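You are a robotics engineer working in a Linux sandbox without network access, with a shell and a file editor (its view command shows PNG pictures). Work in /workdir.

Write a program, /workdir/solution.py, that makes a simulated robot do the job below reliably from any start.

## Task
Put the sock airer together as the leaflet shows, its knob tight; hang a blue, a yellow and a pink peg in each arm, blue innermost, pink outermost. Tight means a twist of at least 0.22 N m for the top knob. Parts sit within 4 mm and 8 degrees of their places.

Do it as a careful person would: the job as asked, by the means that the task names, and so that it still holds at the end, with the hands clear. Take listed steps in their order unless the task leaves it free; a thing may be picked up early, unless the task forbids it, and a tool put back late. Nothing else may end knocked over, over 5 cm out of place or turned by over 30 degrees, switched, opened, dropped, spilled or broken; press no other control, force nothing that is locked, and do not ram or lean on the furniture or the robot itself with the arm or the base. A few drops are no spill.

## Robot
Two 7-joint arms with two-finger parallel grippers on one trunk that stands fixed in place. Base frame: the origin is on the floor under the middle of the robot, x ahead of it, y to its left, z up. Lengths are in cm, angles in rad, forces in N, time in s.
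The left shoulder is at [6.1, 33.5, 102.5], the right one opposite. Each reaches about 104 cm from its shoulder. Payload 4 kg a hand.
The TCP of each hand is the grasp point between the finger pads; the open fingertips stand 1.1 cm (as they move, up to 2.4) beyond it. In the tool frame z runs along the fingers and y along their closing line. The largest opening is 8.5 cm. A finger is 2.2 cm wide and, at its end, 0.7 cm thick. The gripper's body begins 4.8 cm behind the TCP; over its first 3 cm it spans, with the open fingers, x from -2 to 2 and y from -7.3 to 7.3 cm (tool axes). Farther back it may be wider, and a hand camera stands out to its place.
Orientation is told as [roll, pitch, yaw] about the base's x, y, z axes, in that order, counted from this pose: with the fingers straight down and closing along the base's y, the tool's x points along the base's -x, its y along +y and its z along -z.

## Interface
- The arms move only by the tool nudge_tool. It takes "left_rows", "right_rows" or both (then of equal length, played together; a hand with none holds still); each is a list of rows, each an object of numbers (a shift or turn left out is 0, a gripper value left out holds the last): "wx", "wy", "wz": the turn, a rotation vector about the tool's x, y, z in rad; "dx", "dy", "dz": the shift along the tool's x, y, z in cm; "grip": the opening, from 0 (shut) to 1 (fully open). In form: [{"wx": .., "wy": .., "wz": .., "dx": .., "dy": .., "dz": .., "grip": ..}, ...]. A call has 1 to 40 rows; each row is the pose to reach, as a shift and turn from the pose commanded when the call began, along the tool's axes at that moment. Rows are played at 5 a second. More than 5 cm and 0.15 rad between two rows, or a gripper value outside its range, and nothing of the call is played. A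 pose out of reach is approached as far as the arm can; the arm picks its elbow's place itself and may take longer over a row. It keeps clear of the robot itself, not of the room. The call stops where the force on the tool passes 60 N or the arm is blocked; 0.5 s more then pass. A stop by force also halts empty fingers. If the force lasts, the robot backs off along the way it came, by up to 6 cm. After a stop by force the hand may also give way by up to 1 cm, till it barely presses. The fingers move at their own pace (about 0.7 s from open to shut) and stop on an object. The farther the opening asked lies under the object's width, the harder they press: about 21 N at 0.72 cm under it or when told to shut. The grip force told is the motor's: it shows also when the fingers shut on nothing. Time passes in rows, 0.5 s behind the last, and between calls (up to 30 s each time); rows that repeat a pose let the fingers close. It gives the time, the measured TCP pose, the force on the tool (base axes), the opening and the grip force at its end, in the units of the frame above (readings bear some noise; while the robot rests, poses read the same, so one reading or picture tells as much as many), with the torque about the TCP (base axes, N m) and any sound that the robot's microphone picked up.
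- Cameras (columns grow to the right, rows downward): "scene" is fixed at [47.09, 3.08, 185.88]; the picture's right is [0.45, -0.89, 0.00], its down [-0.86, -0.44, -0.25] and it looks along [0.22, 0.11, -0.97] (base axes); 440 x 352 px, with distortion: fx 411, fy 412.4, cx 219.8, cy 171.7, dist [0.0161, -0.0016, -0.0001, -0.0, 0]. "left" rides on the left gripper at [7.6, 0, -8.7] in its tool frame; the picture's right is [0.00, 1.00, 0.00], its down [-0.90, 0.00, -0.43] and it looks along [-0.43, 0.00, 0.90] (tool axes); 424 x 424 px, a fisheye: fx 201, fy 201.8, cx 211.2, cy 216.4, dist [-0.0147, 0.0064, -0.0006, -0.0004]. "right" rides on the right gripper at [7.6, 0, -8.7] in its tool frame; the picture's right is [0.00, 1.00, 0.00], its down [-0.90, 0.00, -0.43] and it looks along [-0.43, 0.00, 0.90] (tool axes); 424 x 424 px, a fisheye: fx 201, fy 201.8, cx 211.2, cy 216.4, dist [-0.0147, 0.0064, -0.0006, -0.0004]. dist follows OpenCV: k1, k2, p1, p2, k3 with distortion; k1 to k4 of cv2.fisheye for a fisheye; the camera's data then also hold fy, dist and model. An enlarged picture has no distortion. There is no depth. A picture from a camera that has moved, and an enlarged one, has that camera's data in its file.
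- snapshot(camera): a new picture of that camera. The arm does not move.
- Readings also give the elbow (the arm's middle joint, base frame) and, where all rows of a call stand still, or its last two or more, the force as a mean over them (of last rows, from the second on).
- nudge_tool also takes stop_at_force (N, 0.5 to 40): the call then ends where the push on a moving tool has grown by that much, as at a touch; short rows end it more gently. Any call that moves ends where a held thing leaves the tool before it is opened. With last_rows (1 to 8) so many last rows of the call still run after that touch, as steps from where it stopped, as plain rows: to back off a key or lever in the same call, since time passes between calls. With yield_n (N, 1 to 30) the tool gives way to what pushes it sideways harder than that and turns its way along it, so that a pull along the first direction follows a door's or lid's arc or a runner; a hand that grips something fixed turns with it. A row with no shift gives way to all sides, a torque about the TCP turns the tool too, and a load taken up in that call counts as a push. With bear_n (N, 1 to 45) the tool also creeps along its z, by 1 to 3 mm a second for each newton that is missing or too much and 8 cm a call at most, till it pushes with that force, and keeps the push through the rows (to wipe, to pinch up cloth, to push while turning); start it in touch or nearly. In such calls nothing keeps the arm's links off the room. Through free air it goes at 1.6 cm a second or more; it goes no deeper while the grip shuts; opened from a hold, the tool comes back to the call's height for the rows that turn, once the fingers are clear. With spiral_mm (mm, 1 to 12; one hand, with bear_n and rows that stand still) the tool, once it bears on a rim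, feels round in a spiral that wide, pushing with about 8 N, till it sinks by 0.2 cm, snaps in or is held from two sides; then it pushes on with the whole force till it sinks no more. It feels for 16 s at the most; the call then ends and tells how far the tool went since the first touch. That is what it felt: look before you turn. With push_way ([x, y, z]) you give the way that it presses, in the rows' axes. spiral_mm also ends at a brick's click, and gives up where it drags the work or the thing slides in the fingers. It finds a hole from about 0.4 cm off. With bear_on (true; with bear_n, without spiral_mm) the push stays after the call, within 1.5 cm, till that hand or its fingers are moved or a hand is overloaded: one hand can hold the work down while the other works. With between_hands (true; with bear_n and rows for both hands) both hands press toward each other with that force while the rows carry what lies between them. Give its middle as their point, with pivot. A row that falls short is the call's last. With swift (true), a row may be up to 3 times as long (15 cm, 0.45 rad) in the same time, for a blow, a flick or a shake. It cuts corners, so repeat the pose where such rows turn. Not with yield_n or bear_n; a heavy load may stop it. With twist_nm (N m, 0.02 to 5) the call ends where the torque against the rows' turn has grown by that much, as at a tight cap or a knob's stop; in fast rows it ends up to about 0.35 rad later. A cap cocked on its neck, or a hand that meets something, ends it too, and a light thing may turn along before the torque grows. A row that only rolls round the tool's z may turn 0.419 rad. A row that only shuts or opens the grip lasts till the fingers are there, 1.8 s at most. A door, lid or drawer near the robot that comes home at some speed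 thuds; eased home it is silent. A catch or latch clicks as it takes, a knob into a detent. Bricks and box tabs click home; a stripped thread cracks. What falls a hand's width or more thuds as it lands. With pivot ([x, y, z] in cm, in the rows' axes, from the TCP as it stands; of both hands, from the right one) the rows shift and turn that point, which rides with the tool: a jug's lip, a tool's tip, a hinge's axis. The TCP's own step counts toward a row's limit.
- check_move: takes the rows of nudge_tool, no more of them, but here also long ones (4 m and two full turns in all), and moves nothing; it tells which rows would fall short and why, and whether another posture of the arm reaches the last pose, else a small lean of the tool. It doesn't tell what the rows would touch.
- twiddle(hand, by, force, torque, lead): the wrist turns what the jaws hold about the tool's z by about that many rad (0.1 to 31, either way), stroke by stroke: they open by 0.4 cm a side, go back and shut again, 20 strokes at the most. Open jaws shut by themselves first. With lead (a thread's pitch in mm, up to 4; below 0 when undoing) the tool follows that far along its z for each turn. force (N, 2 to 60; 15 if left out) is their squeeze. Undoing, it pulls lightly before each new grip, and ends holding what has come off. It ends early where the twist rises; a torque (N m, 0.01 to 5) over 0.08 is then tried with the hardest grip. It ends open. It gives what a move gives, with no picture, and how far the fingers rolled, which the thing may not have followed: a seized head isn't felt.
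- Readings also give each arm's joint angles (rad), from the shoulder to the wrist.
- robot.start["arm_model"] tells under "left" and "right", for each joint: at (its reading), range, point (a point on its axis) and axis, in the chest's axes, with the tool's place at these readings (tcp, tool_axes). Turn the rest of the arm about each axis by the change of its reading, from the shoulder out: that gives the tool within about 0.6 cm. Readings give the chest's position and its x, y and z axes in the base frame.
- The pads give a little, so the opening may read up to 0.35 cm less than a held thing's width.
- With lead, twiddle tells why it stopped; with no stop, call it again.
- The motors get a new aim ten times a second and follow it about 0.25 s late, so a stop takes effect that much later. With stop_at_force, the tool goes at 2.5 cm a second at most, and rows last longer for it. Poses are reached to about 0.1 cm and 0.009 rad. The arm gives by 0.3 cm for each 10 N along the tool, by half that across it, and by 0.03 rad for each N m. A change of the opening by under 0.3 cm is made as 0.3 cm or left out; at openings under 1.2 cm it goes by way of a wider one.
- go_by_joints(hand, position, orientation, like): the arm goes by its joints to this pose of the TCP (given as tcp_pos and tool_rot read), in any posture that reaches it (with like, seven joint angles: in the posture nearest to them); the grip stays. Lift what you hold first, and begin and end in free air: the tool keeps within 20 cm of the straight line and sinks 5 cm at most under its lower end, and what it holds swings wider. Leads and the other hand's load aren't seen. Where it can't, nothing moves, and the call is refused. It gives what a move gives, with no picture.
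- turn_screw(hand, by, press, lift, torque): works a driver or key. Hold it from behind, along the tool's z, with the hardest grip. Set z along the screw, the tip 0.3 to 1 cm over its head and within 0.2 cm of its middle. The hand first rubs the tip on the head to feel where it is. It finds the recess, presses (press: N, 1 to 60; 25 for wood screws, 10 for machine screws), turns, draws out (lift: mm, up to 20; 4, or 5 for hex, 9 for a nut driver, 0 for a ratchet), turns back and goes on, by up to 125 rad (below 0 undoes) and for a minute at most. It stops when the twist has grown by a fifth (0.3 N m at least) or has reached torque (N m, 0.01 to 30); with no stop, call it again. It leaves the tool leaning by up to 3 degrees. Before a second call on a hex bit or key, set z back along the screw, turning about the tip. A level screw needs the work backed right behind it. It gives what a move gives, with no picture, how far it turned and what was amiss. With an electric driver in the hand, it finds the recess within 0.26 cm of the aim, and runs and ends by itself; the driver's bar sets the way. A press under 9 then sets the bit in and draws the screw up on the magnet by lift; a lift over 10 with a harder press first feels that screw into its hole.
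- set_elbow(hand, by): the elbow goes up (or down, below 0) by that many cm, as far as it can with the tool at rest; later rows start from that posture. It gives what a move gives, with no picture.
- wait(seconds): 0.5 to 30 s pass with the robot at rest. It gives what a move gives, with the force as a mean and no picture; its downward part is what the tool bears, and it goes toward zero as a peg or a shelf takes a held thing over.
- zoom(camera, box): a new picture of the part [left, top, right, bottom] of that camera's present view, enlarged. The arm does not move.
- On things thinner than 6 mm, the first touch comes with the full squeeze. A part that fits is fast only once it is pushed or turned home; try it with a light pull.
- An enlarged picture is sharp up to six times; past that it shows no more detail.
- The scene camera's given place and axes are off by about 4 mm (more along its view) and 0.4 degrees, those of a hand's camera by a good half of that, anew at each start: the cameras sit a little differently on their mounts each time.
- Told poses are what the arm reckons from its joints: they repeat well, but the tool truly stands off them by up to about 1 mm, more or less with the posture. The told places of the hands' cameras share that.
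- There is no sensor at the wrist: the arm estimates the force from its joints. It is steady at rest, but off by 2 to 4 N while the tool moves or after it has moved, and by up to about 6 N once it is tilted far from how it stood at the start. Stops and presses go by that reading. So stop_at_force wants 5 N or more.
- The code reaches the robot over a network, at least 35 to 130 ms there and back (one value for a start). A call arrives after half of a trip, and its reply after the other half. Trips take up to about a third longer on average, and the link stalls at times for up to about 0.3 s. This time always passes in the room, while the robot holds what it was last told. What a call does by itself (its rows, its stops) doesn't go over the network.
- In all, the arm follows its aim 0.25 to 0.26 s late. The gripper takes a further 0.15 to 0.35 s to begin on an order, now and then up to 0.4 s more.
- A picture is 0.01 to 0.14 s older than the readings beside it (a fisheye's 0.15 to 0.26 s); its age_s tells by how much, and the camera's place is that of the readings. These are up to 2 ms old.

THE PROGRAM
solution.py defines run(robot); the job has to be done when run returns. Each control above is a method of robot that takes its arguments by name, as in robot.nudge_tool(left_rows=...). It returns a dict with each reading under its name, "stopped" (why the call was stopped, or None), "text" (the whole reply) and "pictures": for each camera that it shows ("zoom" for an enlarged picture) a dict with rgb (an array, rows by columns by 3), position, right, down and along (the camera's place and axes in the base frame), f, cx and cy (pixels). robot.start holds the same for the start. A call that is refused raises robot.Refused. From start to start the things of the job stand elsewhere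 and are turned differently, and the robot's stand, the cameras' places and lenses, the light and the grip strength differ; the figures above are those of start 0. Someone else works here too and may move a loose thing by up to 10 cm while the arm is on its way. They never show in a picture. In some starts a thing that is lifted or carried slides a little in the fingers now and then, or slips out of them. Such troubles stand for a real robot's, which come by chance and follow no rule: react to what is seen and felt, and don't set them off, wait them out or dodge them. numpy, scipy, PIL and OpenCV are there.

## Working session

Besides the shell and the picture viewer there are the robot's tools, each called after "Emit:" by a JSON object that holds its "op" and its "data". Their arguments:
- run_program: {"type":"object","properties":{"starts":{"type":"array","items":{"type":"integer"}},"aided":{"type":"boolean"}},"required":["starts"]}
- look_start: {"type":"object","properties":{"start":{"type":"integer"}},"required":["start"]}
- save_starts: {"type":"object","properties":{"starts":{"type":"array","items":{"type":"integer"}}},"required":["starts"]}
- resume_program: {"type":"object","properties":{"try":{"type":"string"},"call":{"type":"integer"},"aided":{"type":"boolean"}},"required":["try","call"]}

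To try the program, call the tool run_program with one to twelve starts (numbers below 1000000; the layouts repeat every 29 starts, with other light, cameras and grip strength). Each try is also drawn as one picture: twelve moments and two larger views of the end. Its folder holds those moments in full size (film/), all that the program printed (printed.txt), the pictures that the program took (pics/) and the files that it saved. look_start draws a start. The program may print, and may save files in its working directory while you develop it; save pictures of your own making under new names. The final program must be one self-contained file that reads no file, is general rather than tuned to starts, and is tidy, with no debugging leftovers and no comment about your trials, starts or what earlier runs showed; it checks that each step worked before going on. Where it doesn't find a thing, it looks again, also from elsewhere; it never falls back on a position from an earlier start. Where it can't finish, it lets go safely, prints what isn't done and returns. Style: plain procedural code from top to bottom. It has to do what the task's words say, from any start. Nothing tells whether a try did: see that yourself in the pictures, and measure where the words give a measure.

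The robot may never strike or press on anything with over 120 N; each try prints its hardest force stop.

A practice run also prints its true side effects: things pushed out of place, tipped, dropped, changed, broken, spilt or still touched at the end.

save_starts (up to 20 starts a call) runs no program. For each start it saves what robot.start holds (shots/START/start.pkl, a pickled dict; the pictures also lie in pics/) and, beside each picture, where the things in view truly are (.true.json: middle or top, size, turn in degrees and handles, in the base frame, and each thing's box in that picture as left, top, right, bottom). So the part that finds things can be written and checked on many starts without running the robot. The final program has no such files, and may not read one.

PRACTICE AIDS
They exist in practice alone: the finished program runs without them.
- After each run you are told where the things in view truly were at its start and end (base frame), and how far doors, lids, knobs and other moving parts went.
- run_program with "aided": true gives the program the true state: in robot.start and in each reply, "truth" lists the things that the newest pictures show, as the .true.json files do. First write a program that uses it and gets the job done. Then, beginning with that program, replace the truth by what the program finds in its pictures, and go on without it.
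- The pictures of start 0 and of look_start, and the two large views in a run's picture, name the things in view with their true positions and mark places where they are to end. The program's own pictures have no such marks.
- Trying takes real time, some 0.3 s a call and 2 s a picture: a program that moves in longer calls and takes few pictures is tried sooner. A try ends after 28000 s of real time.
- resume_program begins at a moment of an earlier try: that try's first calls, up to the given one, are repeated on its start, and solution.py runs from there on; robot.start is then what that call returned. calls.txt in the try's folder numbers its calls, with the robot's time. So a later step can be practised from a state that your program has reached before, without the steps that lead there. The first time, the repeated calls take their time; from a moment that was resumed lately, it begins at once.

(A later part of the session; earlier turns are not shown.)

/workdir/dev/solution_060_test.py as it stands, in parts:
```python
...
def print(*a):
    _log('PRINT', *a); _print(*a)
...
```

```bash
cd /workdir; cat src/70_act.py; ls runs/062_start370 runs/062_start379
```

```text
# ---------------------------------------------------------------- taking and passing parts

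def holder_of(part):
    return next(hand for hand, load in state["load"].items() if load and load["part"] is part)


def squared(kind, hold, way, width):
    """How a part lies in the tool's frame once the pads have pressed it flat and to the middle."""
    closing = hold[1, :3]
    face = np.sign(closing) * (np.abs(closing) == np.abs(closing).max())
    if (kind == "knob" and width > 3) or (kind == "arm" and width > 2):
        face = unit(closing * ((1, 1, 0) if kind == "knob" else (0, 1, 1)))
    hold = turned_about(pose((fingertip(width) - 0.7) * Z), turn_onto(hold[:3, :3] @ face, Y), hold)
    return shifted(hold, -apply(hold @ way, (fingertip(width) - 0.7) * Z)[1] * Y)


def inspect(hand, part):
    measure_load(hand, part)
    if part["kind"] == "arm":
        measure_roll(hand, part)


def let_go(hand, room=FINGER_ROOM, distance=4.0):
    state["load"][hand] = None
    grip(hand, reading(hand, "opening") + room)
    state["aim"][hand] = tool(hand)
    withdraw(hand, distance)


def close_on(hand, part, grasp, measure):
    """From just before a grasp, goes in, makes sure that the part is still there, and shuts the fingers."""
    table = state["grasps"][part["kind"]]
    way, width = table["poses"][grasp], table["widths"][grasp]
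    state["tried"].append(part["pose"] @ way)
    try:
        settle(hand, part["pose"] @ way @ pose(-3.5 * Z))
        press(hand, state["aim"][hand] @ pose(3.5 * Z), 8)
        measure(hand, part)
        distance, angle = apart(part["pose"] @ way, tool(hand))
        if distance > 0.6 or angle > 0.25:
            raise Setback(f"the {hand} hand did not get round the {part['name']}")
        grip(hand, 0)
        if abs(reading(hand, "opening") - width + 0.1) > 0.45:
            grip(hand, max(width, reading(hand, "opening")) + FINGER_ROOM)
            raise Setback(f"the {hand} hand did not get hold of the {part['name']}")
    except Setback:
        withdraw(hand, 6)
        raise
    state["tried"].pop()
    hold = squared(part["kind"], inverse(tool(hand)) @ part["pose"], way, width)
    state["load"][hand] = {"part": part, "width": width, "hold": hold}
    part.update(status="held", pose=tool(hand) @ hold)


def take(part, where):
    """Takes hold of a loose part by a grasp from which it can be brought to that pose, and tells by which hand."""
    table = state["grasps"][part["kind"]]
    for _ in range(3):
        planned, way = part["pose"], best_way(part, where, table, picking_costs(part))
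        if not np.isfinite(way["cost"]):
            overlook(min(HANDS, key=lambda one: length(planned[:3, 3] - SHOULDER[one])), planned[:3, 3])
            raise Setback(f"no hand can take the {part['name']}")
        hand, grasp = way["hand"], way["grasp"]
        park(OTHER[hand])
        state["tried"].append(planned @ table["poses"][grasp])
        travel(hand, drawn_in(hand, state["tried"][-1] @ HOVER))
        grip(hand, table["openings"][grasp])
        measure_loose(hand, part)
        state["tried"].pop()
        distance, angle = apart(planned, part["pose"])
        if distance < 0.4 and angle < 0.1:
            break
    close_on(hand, part, grasp, measure_loose)
    return hand


def pick_up(part, where):
    hand = take(part, where)
    stood = part["pose"][2, 3]
    if part["kind"] in HOLDERS and part["pose"][2, 2] > 0.9:
        while part["pose"][2, 3] < stood + 1.5:
            slide(hand, drawn_in(hand, shifted(state["aim"][hand], 2.8 * Z)), 0.4)
    else:
        withdraw(hand, 2.2, 0.4)
    inspect(hand, part)


def present_grasp(part):
    """The grasp by which a part is held, as a table of one."""
    load = state["load"][holder_of(part)]
    return grasp_table(part["kind"], [(inverse(load["hold"]), load["width"], load["width"] + FINGER_ROOM, 0.0)])


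def hand_over(part, way):
    giver = holder_of(part)
    taker, table = OTHER[giver], state["grasps"][part["kind"]]
    state["tried"].append(way["meeting"] @ table["poses"][way["taken"]])
    travel(giver, way["meeting"] @ inverse(state["load"][giver]["hold"]))
    measure_load(giver, part)
    grip(taker, table["openings"][way["taken"]])
    travel(taker, part["pose"] @ table["poses"][way["taken"]] @ HOVER)
    measure_load(taker, part)
    state["tried"].pop()
    close_on(taker, part, way["taken"], measure_load)
    let_go(giver, distance=7.0)
    park(giver)
    inspect(taker, part)


def put_down(part):
    """Lowers a held part onto a free spot of a board, as flat as may be, and lets it go."""
    hand, solids = holder_of(part), obstacles(part)
    body, middle = body_of(hand), state["load"][hand]["hold"] @ pose(SHAPES[part["kind"]]["middle"])
    turns = [facing(0 * Z, heading * DEG, lean * DEG) @ spin(roll * DEG)
             for heading in range(0, 360, 30) for lean in (0, 25, 50) for roll in range(0, 360 if lean else 1, 90)]
    turns = np.array([shifted(one, Z * (BOARD - corners(placed(one, body))[..., 2].min())) for one in turns])
    poses = np.concatenate([shifted(turns, apply(board["pose"], (x, y, 0)) * (1, 1, 0))
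                            for board in state["things"][:2] for x in range(-9, 10, 3) for y in range(9, 25, 3)])
    costs = strain(hand, poses) + (poses @ middle)[:, 2, 3] + poses[:, 2, 2]
    likely = np.argsort(costs)[:1500]
    upright = solids[corners(solids)[..., 2].max(1) > BOARD + 0.1]
    room = gaps(placed(poses[likely], body), upright, 4.0).reshape(len(likely), -1).min(1)
    best = poses[likely[np.argmin(costs[likely] + 0.6 * (4 - room) ** 2)]]
    park(OTHER[hand])
    travel(hand, shifted(best, 3 * Z))
    press(hand, shifted(best, -1.2 * Z), 6, 0.2)
    lose(part)
    let_go(hand, 3.0)


# ---------------------------------------------------------------- fitting parts

TOUCH = 7
# For each part: the push that takes it home, the hardest push that the airer stands there, the height above
# home under which it stays in by itself, and the point of it that ends where it first met its host.
PUSH = {"post": 14, "hub": 24, "arm": 12, "blue peg": 17, "yellow peg": 17, "pink peg": 14}
HARDEST = {"post": 30, "hub": 38, "arm": 24, "blue peg": 38, "yellow peg": 38, "pink peg": 20}
SECURE = {"post": 1.2, "hub": 1.3, "arm": 0.9, "knob": 1.08, "peg": 3.5}
MOUTH = {"post": 3 * Z, "hub": 0.5 * Z, "arm": TENON * X - 0.4 * Z, "knob": 1.4 * Z, "peg": -1.4 * Z}
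# Where the fingertips may press on each kind of part, and how far apart.
CROWNS = {"post": (17.9 * Z, 0.0), "hub": (1.1 * Z, 3.0), "arm": (TENON * X + 0.4 * Z, 0.0), "peg": (0 * Z, 0.0)}
FLUSH, HOME = 0.2, 0.28
SAG = {"blue peg": 0.1, "yellow peg": 0.17, "pink peg": 0.24}  # of the airer, under a hand that barely presses
TIGHT = 0.3


def place_foot(seat, foot):
    """Slides the foot, which is too heavy for a stretched arm to lift, to where both hands reach the airer well."""
    site = building_site(foot)
    site = min((site @ spin(k * np.pi / 2) for k in range(4)), key=lambda one: apart(one, foot["pose"])[1])
    distance, angle = apart(site, foot["pose"])
    if distance > 1 or angle > 0.1:
        hand = take(foot, site)
        start, goal = state["aim"][hand], site @ inverse(state["load"][hand]["hold"])
        eased = [shifted(one, 0.6 * Z) for one in [start] * 3 + steps(start, goal, 1.0)]
        follow(hand, eased + steps(eased[-1], goal, 0.25) + [goal])
        foot.update(pose=pose([*foot["pose"][:2, 3], TABLE], levelled("foot", foot["pose"])[:3, :3]), status="loose")
        let_go(hand)
        measure_loose(hand, foot)
    foot["status"] = "fitted"
    seat.update(part=foot, done=True)


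def vantage(hand, part, seat, over):
    """Of some tool poses near this one, that from which the camera sees most round the seat's mouth."""
    model, pieces = host_shape(seat)
    mouth = apply(seat_pose(seat), MOUTH[part["kind"]])
    others, solids = solids_of(present_but(part, *pieces), "core"), obstacles()

    def merit(offset):
        where = shifted(over, offset)
        eye = where @ state["mount"][hand]
        glance = turn_onto(Z, unit(apply(inverse(eye), mouth)))
        screens = placed(where, np.r_[finger_screens(reading(hand, "opening")), body_of(hand)[14:]])
        view = blank_view(eye @ pose(rotation=turn(glance)), np.r_[others, grown(screens, 0.15)])
        points, *_, lengths = visible_edges(model, pieces[0]["pose"], view)
        shown = np.log(lengths @ np.exp(-(length(apply(pieces[0]["pose"], points) - mouth) / 5) ** 2) + 0.01)
        room = clearance(placed(where, body_of(hand)), solids, 1.0)
        trouble = 0.1 * length(offset) + 0.1 * strain(hand, where) + exposure(where) + failures(where)
        return shown + 2 * room - trouble - 5 * max(length(glance) - 0.7, 0)

    offsets = [rise * Z + radius * turn(Z * k * np.pi / 6) @ X
               for rise in (0, 2.5) for radius in (0, 2.5, 5, 7.5, 10) for k in range(12 if radius else 1)]
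    return shifted(over, max(offsets, key=merit))


def height_held(part, seat):
    """How far a held part is above its place."""
    mouth = MOUTH[part["kind"]]
    return apply(part["pose"], mouth)[2] - apply(seat_pose(seat), mouth)[2] + SAG.get(part["name"], 0)


def askew(part, seat):
    """Whether a part leans too much to be in its seat; a peg's lean is hard to tell once its shank is hidden."""
    return part["pose"][:3, 2] @ seat_pose(seat)[:3, 2] < np.cos((30 if part["kind"] == "peg" else 8) * DEG)


def beside(part, seat):
    """Whether a peg that has wandered sideways is next to its arm, rather than having taken the arm along."""
    mouth = apply(part["pose"], MOUTH["peg"])
    if part["kind"] != "peg" or length((mouth - seat_pose(seat)[:3, 3])[:2]) < 0.8:
        return False
    model, pieces = host_shape(seat)
    view = screened(close_up(holder_of(part), pieces[0]), *pieces)
    arm = locate(model, [pieces[0]["pose"]], view, layers_for(pieces[0], view), 1.5, LEANING)
    return arm.share > SEEN and length((mouth - apply(arm.pose @ seat["offset"], MOUTH["peg"]))[:2]) > 1.1


def push(part, seat, force, farthest=np.inf):
    """Pushes a held part down toward its place, and looks whether it has shifted in the fingers."""
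    hand, depth = holder_of(part), min(max(height_held(part, seat), 0) + 0.3 + GIVE * force, farthest)
    press(hand, shifted(state["aim"][hand], -depth * Z), force, max(depth / 38, 0.2))
    measure_load(hand, part, may_swing=part["kind"] != "peg" or height_held(part, seat) < -0.5)


def work_in(part, seat):
    """Pushes a part home that has found its way in; where it sticks, rocks it and keeps each lean that helps."""
    hand, kind, force = holder_of(part), part["kind"], PUSH[part["name"]]
    mouth, began = seat_pose(seat) @ pose(MOUTH[kind]), tool(hand)[:3, 3]
    push(part, seat, force)
    for count, lean in enumerate(angle * axis for angle in (0.035, 0.07) for axis in (Y, X, -X, -Y)):
        before = height_held(part, seat)
        if not HOME < before < ENTRY[kind] - (0.5 if kind == "peg" else 0.3) or askew(part, seat):
            return
        drift = (tool(hand)[:3, 3] - began) * (1, 1, 0)
        aim = shifted(state["aim"][hand], -unit(drift) * max(length(drift) - 0.8, 0))
        follow(hand, [turned_about(mouth, lean, aim)] * 2)
        push(part, seat, force + count / 12 * (HARDEST[part["name"]] - force))
        if height_held(part, seat) > max(before - 0.2, HOME):
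            follow(hand, [turned_about(mouth, -lean, state["aim"][hand])] * 2)


def comes_free(part, seat):
    """Lifts a held part a little and tells whether its host stays behind; if not, sets both down again."""
    hand, (model, pieces) = holder_of(part), host_shape(seat)
    if part["kind"] == "arm":
        # A tenon that leans is jammed until it is set upright.
        mouth = pose(apply(seat_pose(seat), MOUTH["arm"]))
        slide(hand, turned_about(mouth, turn_onto(part["pose"][:3, 2], Z), state["aim"][hand]), 0.4)
    slide(hand, shifted(state["aim"][hand], 1.4 * Z), 0.4)
    view = screened(close_up(hand, pieces[0]), *pieces)
    layers = layers_for(pieces[0], view)
    stayed, lifted = (locate(model, [shifted(pieces[0]["pose"], z * Z)], view, layers, 0.2, BUILT) for z in (0, 1.2))
    free = lifted.share < max(stayed.share + 0.05, SEEN)
    if not free:
        push(part, seat, PUSH[part["name"]])
    return free


def push_in(part, seat, position, misses):
    """Brings a held part over its seat and pushes it in; after misses it aims a little aside."""
    hand, kind = holder_of(part), part["kind"]

    def tool_at(height):
        return shifted(like_poses(kind, seat_pose(seat))[position], height * Z) @ inverse(state["load"][hand]["hold"])

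    state["tried"].append(vantage(hand, part, seat, tool_at(ENTRY[kind] + 1.3)))
    travel(hand, state["tried"][-1])
    measure_host(hand, seat)
    state["tried"].pop()
    (inspect if misses else measure_load)(hand, part)
    if apart(tool_at(0), tool(hand))[1] > 0.25:
        return False
    if apart(tool_at(ENTRY[kind] + 1.3), tool(hand))[0] > 3:
        travel(hand, tool_at(ENTRY[kind] + 1.3))
        measure_load(hand, part)
    aside = 0.08 * np.sqrt(misses) * turn(2.4 * misses * Z) @ X
    if kind == "peg" and misses % 2:
        # Between the dark fingers a peg looks slimmer, and so farther off, than it is.
        aside += 0.2 * np.sqrt(misses) * unit(apply(part["pose"], -6 * Z) - camera_pose(hand)[:3, 3]) * (1, 1, 0)
    settle(hand, shifted(tool_at(ENTRY[kind] + 0.5), aside))
    over = state["aim"][hand]
    # An arm that lands on the rim swings between the pads before the push is felt, so it goes only a short way.
    push(part, seat, TOUCH, 1.25 if kind == "arm" else np.inf)
    if -0.7 < height_held(part, seat) < ENTRY[kind] - (0.12 if kind == "peg" else 0.33) and not askew(part, seat):
        if kind != "knob" and height_held(part, seat) > 0.15:
            work_in(part, seat)
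        seated = height_held(part, seat) < SECURE[kind] and not askew(part, seat) and not beside(part, seat)
        if seated or not comes_free(part, seat):
            return True
    slide(hand, shifted(over, 0.9 * Z), 0.4)
    return False


def fit_held(part, seat):
    """Gets a held part into its seat, passing it from hand to hand if need be."""
    misses = 0
    for _ in range(9):
        hand = holder_of(part)
        so_far = np.array([[0 if one == hand else np.inf] for one in HANDS])
        way = best_way(part, seat_pose(seat), present_grasp(part), so_far)
        if way["meeting"] is not None:
            hand_over(part, way)
        elif way["position"] is None:
            break
        elif push_in(part, seat, way["position"], misses):
            part.update(status="fitted", host=seat["host"]["part"])
            seat["part"] = part
            let_go(hand)
            return hand
        else:
            misses += 1
    put_down(part)
    raise Setback(f"the {part['name']} has to be taken anew")


def feel_height(hand, part, home):
    """Presses on a part with the fingertips, and tells how far above their pose at home it stops them."""
    force = PUSH[part["name"]]
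    settle(hand, shifted(home, (SECURE[part["kind"]] + 1) * Z))
    over = state["aim"][hand]
    press(hand, shifted(home, -(0.3 + GIVE * force) * Z), force, 0.25)
    rise = tool(hand)[2, 3] - home[2, 3] + SAG.get(part["name"], 0)
    slide(hand, over, 1.0)
    return rise


def bear_down(hand, touch, force):
    """From that tool pose, keeps up a push for some seconds; it aims within the foot's rim, lest the airer tip."""
    lever = apply(touch, fingertip(0) * Z) - state["seats"][0]["part"]["pose"][:3, 3]
    back = unit(lever - unit(lever * (1, 1, 0)) * min(length(lever[:2]), 7))
    settle(hand, shifted(touch, 0.5 * back))
    start = state["aim"][hand]
    call("nudge_tool", **rows_for(hand, [start] * 30), bear_n=force, push_way=(-back @ start[:3, :3]).tolist())
    for _ in range(4):
        if (tool(hand) - start)[:3, 3] @ back < 1:
            follow(hand, [shifted(state["aim"][hand], min(0.8 * k, 2.4) * back) for k in range(1, 7)])
    state["aim"][hand] = tool(hand)


def tamp(part, seat):
    """Pushes a part down with the fingertips, and tells by touch how far it still stands above its place."""
    kind = part["kind"]
    crown, opening = CROWNS[kind]
    ways = [(shifted(way, 0.6 * unit(way[:3, 2] * (1, 1, 0))), *rest) for angle in range(0, 180, 30)
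            for way, *rest in fan(crown, turn(Z * angle * DEG) @ X, -Z, opening, [0.0], 30, room=0)]
    table = grasp_table(kind, ways)
    base = table["seating"] + failures(seat_pose(seat) @ table["poses"])
    costs = stance_costs(table, seat_pose(seat), obstacles(part), base, 5)
    side, best = np.unravel_index(costs.argmin(), costs.shape)
    hand, way = HANDS[side], table["poses"][best]
    park(OTHER[hand])
    state["tried"].append(seat_pose(seat) @ way)
    travel(hand, drawn_in(hand, shifted(state["tried"][-1], (SECURE[kind] + 2.5) * Z)))
    grip(hand, 6.0)
    measure_host(hand, seat)
    seen = height_in_seat(hand, part, seat) if kind == "peg" else 0
    if np.isinf(seen):
        not_found(part)
    state["tried"].pop()
    grip(hand, opening)
    home = seat_pose(seat) @ way
    rise = feel_height(hand, part, home)
    for force, enough in [(30, FLUSH if seen < FLUSH else 0)] + [(34, HOME)] * 3:
        if rise > enough:
            bear_down(hand, shifted(home, rise * Z), force)
            rise = feel_height(hand, part, home)
    return rise


def check_home(hand, part, seat):
    """Makes sure that a part sits all the way down; hand is that which has just let it go, if any."""
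    enough = 2 * FLUSH if part["kind"] == "post" else FLUSH
    if hand and height_held(part, seat) < HOME and height_in_seat(hand, part, seat) < enough:
        return
    rise = tamp(part, seat)
    if not -0.7 <= rise <= HOME + 0.05 * part["misses"]:
        not_found(part, surely=rise < -0.7)


def on_knob(hand, knob):
    """The upright tool pose that holds the knob's flanks, with the wrist wound back."""
    point = knob["pose"][:3, 3] + Z * (0.4 + fingertip(4.05))
    return facing(point, heading_of(hand, point)) @ spin(-1.8)


def roll(hand, angle, count, **options):
    """Rolls the tool; tells whether the twist rose to that of a tight knob."""
    rows = [{"wz": angle * (k + 1) / count} for k in range(count)]
    stopped = call("nudge_tool", **{f"{hand}_rows": rows}, twist_nm=TIGHT, **options)["stopped"]
    return "torque" in (stopped or "")


def tighten(knob, seat):
    """Screws the knob down until a slow turn meets the twist wanted."""
    hand = min(HANDS, key=lambda one: strain(one, shifted(on_knob(one, knob), 2 * Z)))
    park(OTHER[hand])
    for _ in range(8):
        grip(hand, 6.0)
        travel(hand, drawn_in(hand, shifted(on_knob(hand, knob), 3.5 * Z)))
        rise = height_in_seat(hand, knob, seat)
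        if np.isinf(rise):
            not_found(knob)
        knob["pose"] = seat_pose(seat) @ pose(rise * Z)
        settle(hand, shifted(on_knob(hand, knob), 2 * Z))
        settle(hand, on_knob(hand, knob))
        grip(hand, 0)
        if rise > 0.55:
            roll(hand, 3.6, 24, bear_n=8)
        resisted = "twist" in (call("twiddle", hand=hand, by=31, lead=1.25, torque=TIGHT)["stopped"] or "")
        if resisted:
            grip(hand, 0)
        tight = resisted and roll(hand, 0.6, 30)
        let_go(hand)
        slide(hand, state["aim"][hand] @ spin(-0.6 * SIDE[hand] * reading(hand, "joint angles")[6]))
        if tight and height_in_seat(hand, knob, seat) < HOME:
            return
    raise Setback("the knob is not tight")


def do_step(seats):
    """Fills one of several like seats, and checks it."""
    name = seats[0]["name"]
    parts = things("held") or [thing for thing in things("loose") if thing["name"] == name]
    hand, seat = None, next((seat for seat in seats if seat["part"]), None)
    if not seat and not parts:
        raise Setback(f"no {name} is to be seen")
    if name == "foot":
        return place_foot(seats[0], parts[0])
    if not seat:
        part = parts[0]
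        if part["status"] == "loose":
            part, part["seat"] = next_pair(parts, seats)
            pick_up(part, seat_pose(part["seat"]))
        seat = part["seat"]
        hand = fit_held(part, seat)
    if name == "knob":
        tighten(seat["part"], seat)
    else:
        check_home(hand, seat["part"], seat)
    seat["part"]["pose"], seat["done"] = seat_pose(seat), True


# ---------------------------------------------------------------- the job

LEEWAYS = (0.0, 0.06, -0.05)


def look_around(name, attempt):
    """Surveys the table with the hands aside; a missing part is also sought from nearby, each time from elsewhere."""
    leeway = LEEWAYS[(attempt - 1) % len(LEEWAYS)]
    for hand in HANDS:
        if state["load"][hand]:
            travel(hand, viewpoint(hand, apply(bench_frame(), (-28 * SIDE[hand], 10, 0))))
        else:
            park(hand, (85 - 25 * (attempt % 2 == 0)) * DEG)
    survey(look("scene", table_middle(), 70, 14), leeway)
    spots = collections.deque(itertools.product(HANDS, (28, 8), (8, 26)))
    spots.rotate(3 * (attempt - 1))
    for hand, x, y in spots:
        if missing(name) and not things("held"):
            overlook(hand, apply(bench_frame(), (-x * SIDE[hand], y, 0)), leeway)


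def get_ready():
    """Finds all things and makes the three cameras agree."""
    list_things()
    for hand in HANDS:
        if not swing_over(hand, rest_pose(hand)):
            glide(hand, thinned(sweep(hand, state["aim"][hand], rest_pose(hand))))
    scene = look("scene", table_middle(), 70, 14)
    find_boards(scene)
    balance_by_boards(scene)
    state["leaflet"] = find_leaflet(scene)
    survey(scene)
    if things("missing"):
        survey(scene, min(LEEWAYS))
    state["leaflet"] = find_leaflet(scene)
    boards = sorted(things("loose", kind="board"), key=lambda board: (inverse(bench_frame()) @ board["pose"])[0, 3])
    for hand, board in zip(HANDS, boards):
        for spot, enough in (((0, 14, 0), CLEARLY_SEEN), ((0, 24, 0), CLEARLY_SEEN), ((12, 20, 0), SEEN)):
            if align_by_fingers(hand, apply(board["pose"], spot)) > enough:
                break
        else:
            raise Setback(f"the {hand} camera does not show its fingers")
        overlook(hand, apply(board["pose"], (0, 12, 0)))
    model = joined([(SHAPES["board"], board["pose"]) for board in boards])
    align(scene, model, np.eye(4), 2.0, (0.6, 0.6, 1.0, 0.01, 0.01, 0.01))
    for post in things("loose", kind="post"):
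        if post["standing"]:
            add_thing("stand", "brown", post["pose"], "fixed")
    if not things("missing"):
        state["first view"] = {**scene, "things": [dict(thing) for thing in things("loose")]}


def undone():
    return [seat for seat in state["seats"] if not seat["done"]]


def build():
    """Fills the seats in their order, looking again after each setback."""
    in_a_row, in_all = 0, 0
    while undone() and in_a_row < 12 and in_all < 50:
        name = undone()[0]["name"]
        try:
            for part in things("held"):
                if part["name"] != name or in_a_row % 3 == 0:
                    put_down(part)
            if in_a_row:
                look_around(name, in_a_row)
            do_step([seat for seat in undone() if seat["name"] == name])
            in_a_row = 0
        except Setback as trouble:
            print(f"Trying again: {trouble}.")
            in_a_row, in_all = in_a_row + 1, in_all + 1


def clear_away():
    """Lays down what is still held, and takes the hands away from the airer."""
    for part in things("held"):
        put_down(part)
    for hand in HANDS:
        park(hand)


def succeeds(stage):
    for _ in range(3):
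        try:
            stage()
            return True
        except Setback as trouble:
            print(f"Trying again: {trouble}.")
    return False


def run(robot):
    wake(robot)
    state["grasps"] = {kind: grasp_table(kind, grasp_list(kind)) for kind in SYMMETRY}
    state["seats"] = list_seats()
    if succeeds(get_ready):
        build()
        succeeds(clear_away)
    left_over = [seat["name"] for seat in undone()]
    print("Not done: " + ", ".join(left_over) if left_over else "The sock airer is complete.")
runs/062_start370:
calls.txt
film
film.png
pics
printed.txt
solution.py

runs/062_start379:
calls.txt
film
film.png
pics
printed.txt
solution.py
```

```bash
cd /workdir; diff dev/solution_058.py dev/solution_062.py; for s in 370 379 375; do echo == $s; cat runs/062_start$s/printed.txt | head -40; wc -l runs/062_start$s/calls.txt; done
```

```text
995c995,997
<     blot(first, layers, grown(solids_of(thing for thing in first["things"] if thing["colour"] == colour), 2.0))
---
>     for part in first["things"]:
>         if part["kind"] != "board":
>             blot(first, layers, grown(solids_of([part]), 2.0 if part["colour"] == colour else 0.0))
1390c1392
< def passing_costs(part, giver, after):
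---
> def passing_costs(part, after):
1418c1420
<             onward = after[1 - side] if passes == 1 else passing_costs(part, OTHER[hand], after[side])
---
>             onward = after[1 - side] if passes == 1 else passing_costs(part, after[side])
1798c1800
<     kind, table = part["kind"], state["grasps"][part["kind"]]
---
>     table = state["grasps"][part["kind"]]
1938a1941,1951
> def beside(part, seat):
>     """Whether a peg that has wandered sideways is next to its arm, rather than having taken the arm along."""
>     mouth = apply(part["pose"], MOUTH["peg"])
>     if part["kind"] != "peg" or length((mouth - seat_pose(seat)[:3, 3])[:2]) < 0.8:
>         return False
>     model, pieces = host_shape(seat)
>     view = screened(close_up(holder_of(part), pieces[0]), *pieces)
>     arm = locate(model, [pieces[0]["pose"]], view, layers_for(pieces[0], view), 1.5, LEANING)
>     return arm.share > SEEN and length((mouth - apply(arm.pose @ seat["offset"], MOUTH["peg"]))[:2]) > 1.1
> 
> 
2008c2021,2022
<         if (height_held(part, seat) < SECURE[kind] and not askew(part, seat)) or not comes_free(part, seat):
---
>         seated = height_held(part, seat) < SECURE[kind] and not askew(part, seat) and not beside(part, seat)
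>         if seated or not comes_free(part, seat):
2076c2090,2091
<     if kind == "peg" and np.isinf(height_in_seat(hand, part, seat)):
---
>     seen = height_in_seat(hand, part, seat) if kind == "peg" else 0
>     if np.isinf(seen):
2082c2097
<     for force, enough in [(30, FLUSH)] + [(34, HOME)] * 3:
---
>     for force, enough in [(30, FLUSH if seen < FLUSH else 0)] + [(34, HOME)] * 3:
2168c2183
<     """Takes the hands out of the way and surveys the table; a missing part is also sought from nearby."""
---
>     """Surveys the table with the hands aside; a missing part is also sought from nearby, each time from elsewhere."""
2176c2191,2193
<     for hand, x, y in itertools.product(HANDS, (28, 8), (8, 26)):
---
>     spots = collections.deque(itertools.product(HANDS, (28, 8), (8, 26)))
>     spots.rotate(3 * (attempt - 1))
>     for hand, x, y in spots:
== 370
Trying again: the arm is not in its place.
Trying again: the arm is not in its place.
Trying again: the arm is not in its place.
Trying again: the arm is not where it was.
Trying again: the left hand did not get where it was sent.
Trying again: the left hand did not get where it was sent.
Trying again: the arm is not where it was.
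Trying again: the arm is not where it was.
Trying again: the arm is not where it was.
Trying again: the arm is not where it was.
Trying again: the arm is not where it was.
Trying again: the arm is not where it was.
Not done: arm, blue peg, yellow peg, pink peg
1152 runs/062_start370/calls.txt
== 379
Trying again: the blue peg left the left hand.
Trying again: the arm is not in its place.
Trying again: the arm is not in its place.
Trying again: the arm is not in its place.
Trying again: the pink peg left the left hand.
Trying again: the arm is not where it was.
Trying again: the arm is not where it was.
Trying again: the arm is not where it was.
Trying again: the arm is not where it was.
Trying again: the arm is not where it was.
Trying again: the arm is not where it was.
Trying again: the arm is not where it was.
Trying again: the arm is not where it was.
Not done: arm, blue peg, yellow peg, pink peg
1274 runs/062_start379/calls.txt
== 375
Trying again: the hub left the right hand.
Trying again: the right hand did not get hold of the arm.
Trying again: the right hand did not get hold of the arm.
Trying again: the right hand did not get hold of the arm.
Trying again: no arm is to be seen.
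Trying again: no arm is to be seen.
Trying again: no arm is to be seen.
Trying again: no arm is to be seen.
Trying again: no arm is to be seen.
Trying again: no arm is to be seen.
Trying again: no arm is to be seen.
Trying again: no arm is to be seen.
Trying again: no arm is to be seen.
Not done: arm, knob, blue peg, blue peg, blue peg, blue peg, yellow peg, yellow peg, yellow peg, yellow peg, pink peg, pink peg, pink peg, pink peg
1304 runs/062_start375/calls.txt
```

```bash
cd /workdir; head -5 runs/062_start370/calls.txt | cut -c1-250; grep -n "bear_n" runs/062_start370/calls.txt | cut -c1-300; echo; grep -n "bear_n" runs/062_start379/calls.txt | cut -c1-300; ls runs/062_start370/pics | tail -5; ls runs/062_start370/film
```

```text
1 9.3 s go_by_joints
2 10.4 s wait
3 18.2 s go_by_joints
4 19.3 s wait
5 19.4 s zoom

983_zoom.png
998_zoom.json
998_zoom.png
999_zoom.json
999_zoom.png
00_0s.png
01_79s.png
02_137s.png
03_194s.png
04_282s.png
05_396s.png
06_604s.png
07_926s.png
08_1269s.png
09_1491s.png
10_1793s.png
11_2034s.png
```

```bash
cd /workdir; python - <<'E'
for s in (370,379):
    L=[l.split() for l in open(f'runs/062_start{s}/calls.txt')]
    prev=0; out=[]
    for l in L:
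        n,t,name=int(l[0]),float(l[1]),l[3]
        out.append((n,t,t-prev,name,' '.join(l[4:])))
        prev=t
    print(s, len(out), out[-1])
    print([ (n,round(t),round(d,1)) for n,t,d,name,r in out if name=='nudge_tool' and d>6])
    print(set(r for *_,r in out))
E
ls runs/062_start379/film
```

```text
370 1152 (1152, 2033.7, 1.400000000000091, 'nudge_tool', '')
[(31, 58, 34.6), (42, 73, 9.9), (55, 102, 17.3), (57, 110, 6.6), (71, 137, 6.5), (99, 182, 7.2), (124, 225, 6.6), (130, 238, 9.0), (132, 247, 8.0), (190, 334, 6.7), (221, 386, 6.2), (236, 417, 6.4), (250, 446, 7.6), (270, 476, 6.4), (296, 519, 6.6), (364, 781, 6.3), (376, 799, 6.5), (396, 831, 6.7), (409, 850, 6.2), (427, 879, 6.2), (447, 910, 6.7), (461, 937, 6.6), (471, 955, 6.9), (477, 966, 6.5), (479, 976, 8.5), (493, 998, 6.6), (525, 1048, 6.7), (538, 1067, 6.2), (558, 1103, 6.6), (571, 1123, 6.3), (591, 1159, 6.7), (605, 1180, 6.7), (635, 1225, 6.1), (652, 1253, 6.4), (692, 1317, 6.4), (702, 1335, 6.5), (710, 1354, 8.2), (722, 1374, 6.7), (791, 1457, 20.0), (824, 1491, 18.3), (862, 1558, 36.1), (867, 1569, 7.8), (897, 1610, 31.8), (904, 1632, 6.6), (932, 1673, 36.9), (971, 1731, 31.9), (978, 1751, 9.6), (1007, 1793, 35.2), (1012, 1806, 8.6), (1042, 1847, 31.9), (1048, 1865, 8.8), (1076, 1906, 36.2), (1081, 1919, 9.1), (1111, 1959, 31.8), (1117, 1978, 9.4), (1145, 2018, 34.8), (1150, 2031, 9.3)]
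{''}
379 1274 (1274, 2128.6, 1.2999999999997272, 'nudge_tool', '')
[(31, 56, 34.7), (42, 70, 9.9), (55, 98, 16.5), (84, 147, 7.1), (109, 187, 6.2), (115, 200, 8.4), (131, 230, 7.1), (147, 257, 7.6), (184, 316, 7.1), (248, 412, 6.9), (261, 437, 7.5), (361, 742, 6.8), (373, 762, 6.5), (383, 777, 6.1), (401, 803, 6.3), (431, 829, 15.9), (439, 844, 10.7), (450, 862, 7.0), (464, 881, 6.5), (482, 910, 6.4), (494, 927, 6.3), (512, 955, 7.8), (526, 982, 7.3), (534, 996, 7.7), (563, 1040, 6.5), (584, 1074, 6.6), (605, 1115, 6.6), (619, 1135, 6.2), (665, 1205, 6.3), (677, 1223, 6.5), (697, 1254, 6.2), (711, 1274, 6.6), (730, 1303, 7.1), (762, 1350, 6.2), (773, 1368, 6.3), (780, 1380, 6.7), (837, 1460, 7.8), (856, 1503, 7.5), (937, 1607, 24.1), (970, 1643, 25.1), (1006, 1694, 31.7), (1013, 1714, 10.6), (1041, 1754, 36.5), (1046, 1765, 7.5), (1076, 1804, 31.7), (1082, 1822, 9.5), (1110, 1862, 36.2), (1115, 1874, 8.7), (1145, 1913, 31.7), (1152, 1929, 6.1), (1183, 1978, 36.4), (1188, 1990, 8.4), (1218, 2028, 31.7), (1238, 2069, 7.1), (1267, 2110, 35.6), (1272, 2126, 10.5)]
{''}
00_0s.png
01_98s.png
02_147s.png
03_210s.png
04_294s.png
05_413s.png
06_682s.png
07_955s.png
08_1306s.png
09_1539s.png
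10_1862s.png
11_2129s.png
```

View /workdir/runs/062_start370/film.png

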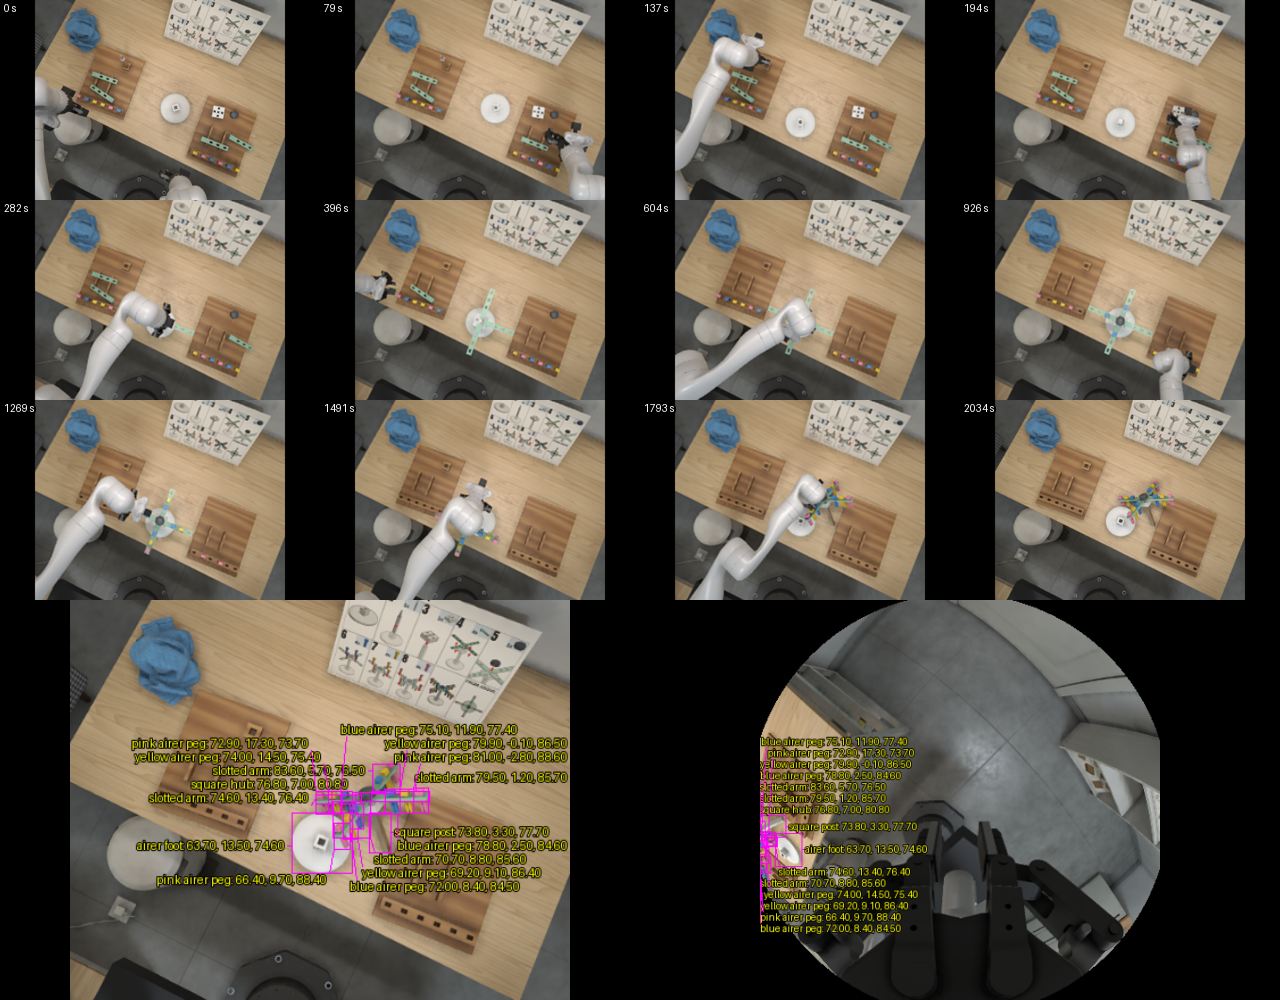

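```bash
cd /workdir; python - <<'E'
for s,a,b in ((370,690,835),):
    L=[l.split() for l in open(f'runs/062_start{s}/calls.txt')]
    prev=0; out=[]
    for l in L:
        n,t,name=int(l[0]),float(l[1]),l[3]
        if a<=n<=b: out.append(f"{n}{name[0]}{t-prev:.1f}")
        prev=t
    print(' '.join(out))
E
ls runs/062_start370/pics | grep png | awk -F_ '$1>=640 && $1<=860' | tr '\n' ' '
```

```text
690n2.6 691z0.1 692n6.4 693n2.0 694n1.4 695z0.1 696z0.4 697n2.0 698n1.2 699n1.2 700n2.8 701z0.1 702n6.5 703z0.1 704n1.4 705n2.0 706z0.1 707z0.4 708n5.7 709n1.4 710n8.2 711n1.4 712z0.2 713n1.9 714n1.2 715n1.2 716n2.6 717z0.1 718n1.3 719n2.6 720z0.2 721z0.2 722n6.7 723n1.4 724z0.1 725z0.3 726z0.3 727n1.8 728n1.4 729z0.1 730z0.3 731n1.7 732n1.2 733n1.2 734n2.9 735z0.1 736n3.4 737z0.1 738n1.1 739n4.6 740z0.1 741n1.2 742n2.8 743z0.1 744n1.1 745n3.1 746z0.1 747n1.1 748n3.1 749z0.1 750n1.2 751n1.0 752n4.0 753n1.0 754z0.1 755z0.3 756z0.4 757n2.3 758z0.2 759n5.8 760n1.9 761n1.4 762z0.1 763n3.8 764n1.4 765z0.1 766z0.3 767z0.1 768z0.2 769z0.1 770z0.1 771z0.2 772z0.1 773z0.1 774z0.1 775z0.2 776z0.1 777z0.1 778z0.2 779z0.1 780z0.1 781z0.2 782z0.1 783z0.1 784z0.2 785z0.1 786z0.1 787z0.2 788z0.1 789z0.1 790z0.3 791n20.0 792n2.2 793z0.1 794n4.9 795n1.4 796n2.1 797n1.4 798z0.1 799z0.3 800z0.1 801z0.2 802z0.1 803z0.2 804z0.1 805z0.1 806z0.1 807z0.2 808z0.1 809z0.2 810z0.1 811z0.1 812z0.2 813z0.1 814z0.1 815z0.2 816z0.1 817z0.1 818z0.2 819z0.1 820z0.1 821z0.2 822z0.1 823z0.1 824n18.3 825n1.4 826z0.1 827n2.5 828n1.4 829n4.7 830n1.4 831n4.7 832n1.2 833n2.0 834n5.9 835n1.4
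640_zoom.png 641_zoom.png 644_zoom.png 645_zoom.png 650_zoom.png 652_zoom.png 655_zoom.png 656_zoom.png 659_zoom.png 662_zoom.png 667_zoom.png 671_zoom.png 672_zoom.png 675_zoom.png 676_zoom.png 681_zoom.png 683_zoom.png 686_zoom.png 687_zoom.png 690_zoom.png 695_zoom.png 698_zoom.png 702_zoom.png 703_zoom.png 706_zoom.png 711_zoom.png 714_zoom.png 717_zoom.png 721_zoom.png 724_zoom.png 725_zoom.png 731_zoom.png 736_zoom.png 739_zoom.png 743_zoom.png 744_zoom.png 749_zoom.png 751_zoom.png 755_zoom.png 756_zoom.png 761_zoom.png 766_zoom.png 769_zoom.png 770_zoom.png 773_zoom.png 774_zoom.png 775_zoom.png 778_zoom.png 779_zoom.png 784_zoom.png 786_zoom.png 789_zoom.png 792_zoom.png 795_zoom.png 799_zoom.png 804_zoom.png 805_zoom.png 806_zoom.png 808_zoom.png 812_zoom.png 815_zoom.png 816_zoom.png 817_zoom.png 818_zoom.png 819_zoom.png 820_zoom.png 821_zoom.png 822_zoom.png 823_zoom.png 824_zoom.png 825_zoom.png 826_zoom.png 827_zoom.png 828_zoom.png 829_zoom.png 830_zoom.png 831_zoom.png 832_zoom.png 833_zoom.png 834_zoom.png 835_zoom.png 836_zoom.png 837_zoom.png 838_zoom.png 839_zoom.png 840_zoom.png 843_zoom.png 848_zoom.png 849_zoom.png 850_zoom.png 851_zoom.png 852_zoom.png 853_zoom.png 854_zoom.png 855_zoom.png 856_zoom.png 857_zoom.png 858_zoom.png 859_zoom.png 860_zoom.png 
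```

```bash
cd /workdir; cat > dev/zc.py <<'E'
import sys,glob,os
from PIL import Image, ImageDraw
run,a,b=sys.argv[1],int(sys.argv[2]),int(sys.argv[3])
z=[int(l.split()[0]) for l in open(f'runs/{run}/calls.txt') if l.split()[3] in('zoom','snapshot')]
p=sorted(glob.glob(f'runs/{run}/pics/*_zoom.png'),key=lambda f:int(os.path.basename(f).split('_')[0]))
print(len(z),len(p))
sel=[(c,f) for c,f in zip(z,p) if a<=c<=b]
S=int(sys.argv[4]) if len(sys.argv)>4 else 300
cols=5
im=Image.new('RGB',(cols*S,((len(sel)+cols-1)//cols)*S))
for i,(c,f) in enumerate(sel):
    t=Image.open(f).convert('RGB'); t.thumbnail((S,S)); ImageDraw.Draw(t).text((4,4),str(c),fill=(255,255,0)); im.paste(t,((i%cols)*S,(i//cols)*S))
im.save('pics/zc.png')
E
python dev/zc.py 062_start370 717 770; ls runs/062_start370/pics | sed 's/.*_//' | sort | uniq -c
```

```text
566 566
      1 left.json
      1 left.png
      1 right.json
      1 right.png
      1 scene.json
      1 scene.png
    566 zoom.json
    566 zoom.png
```

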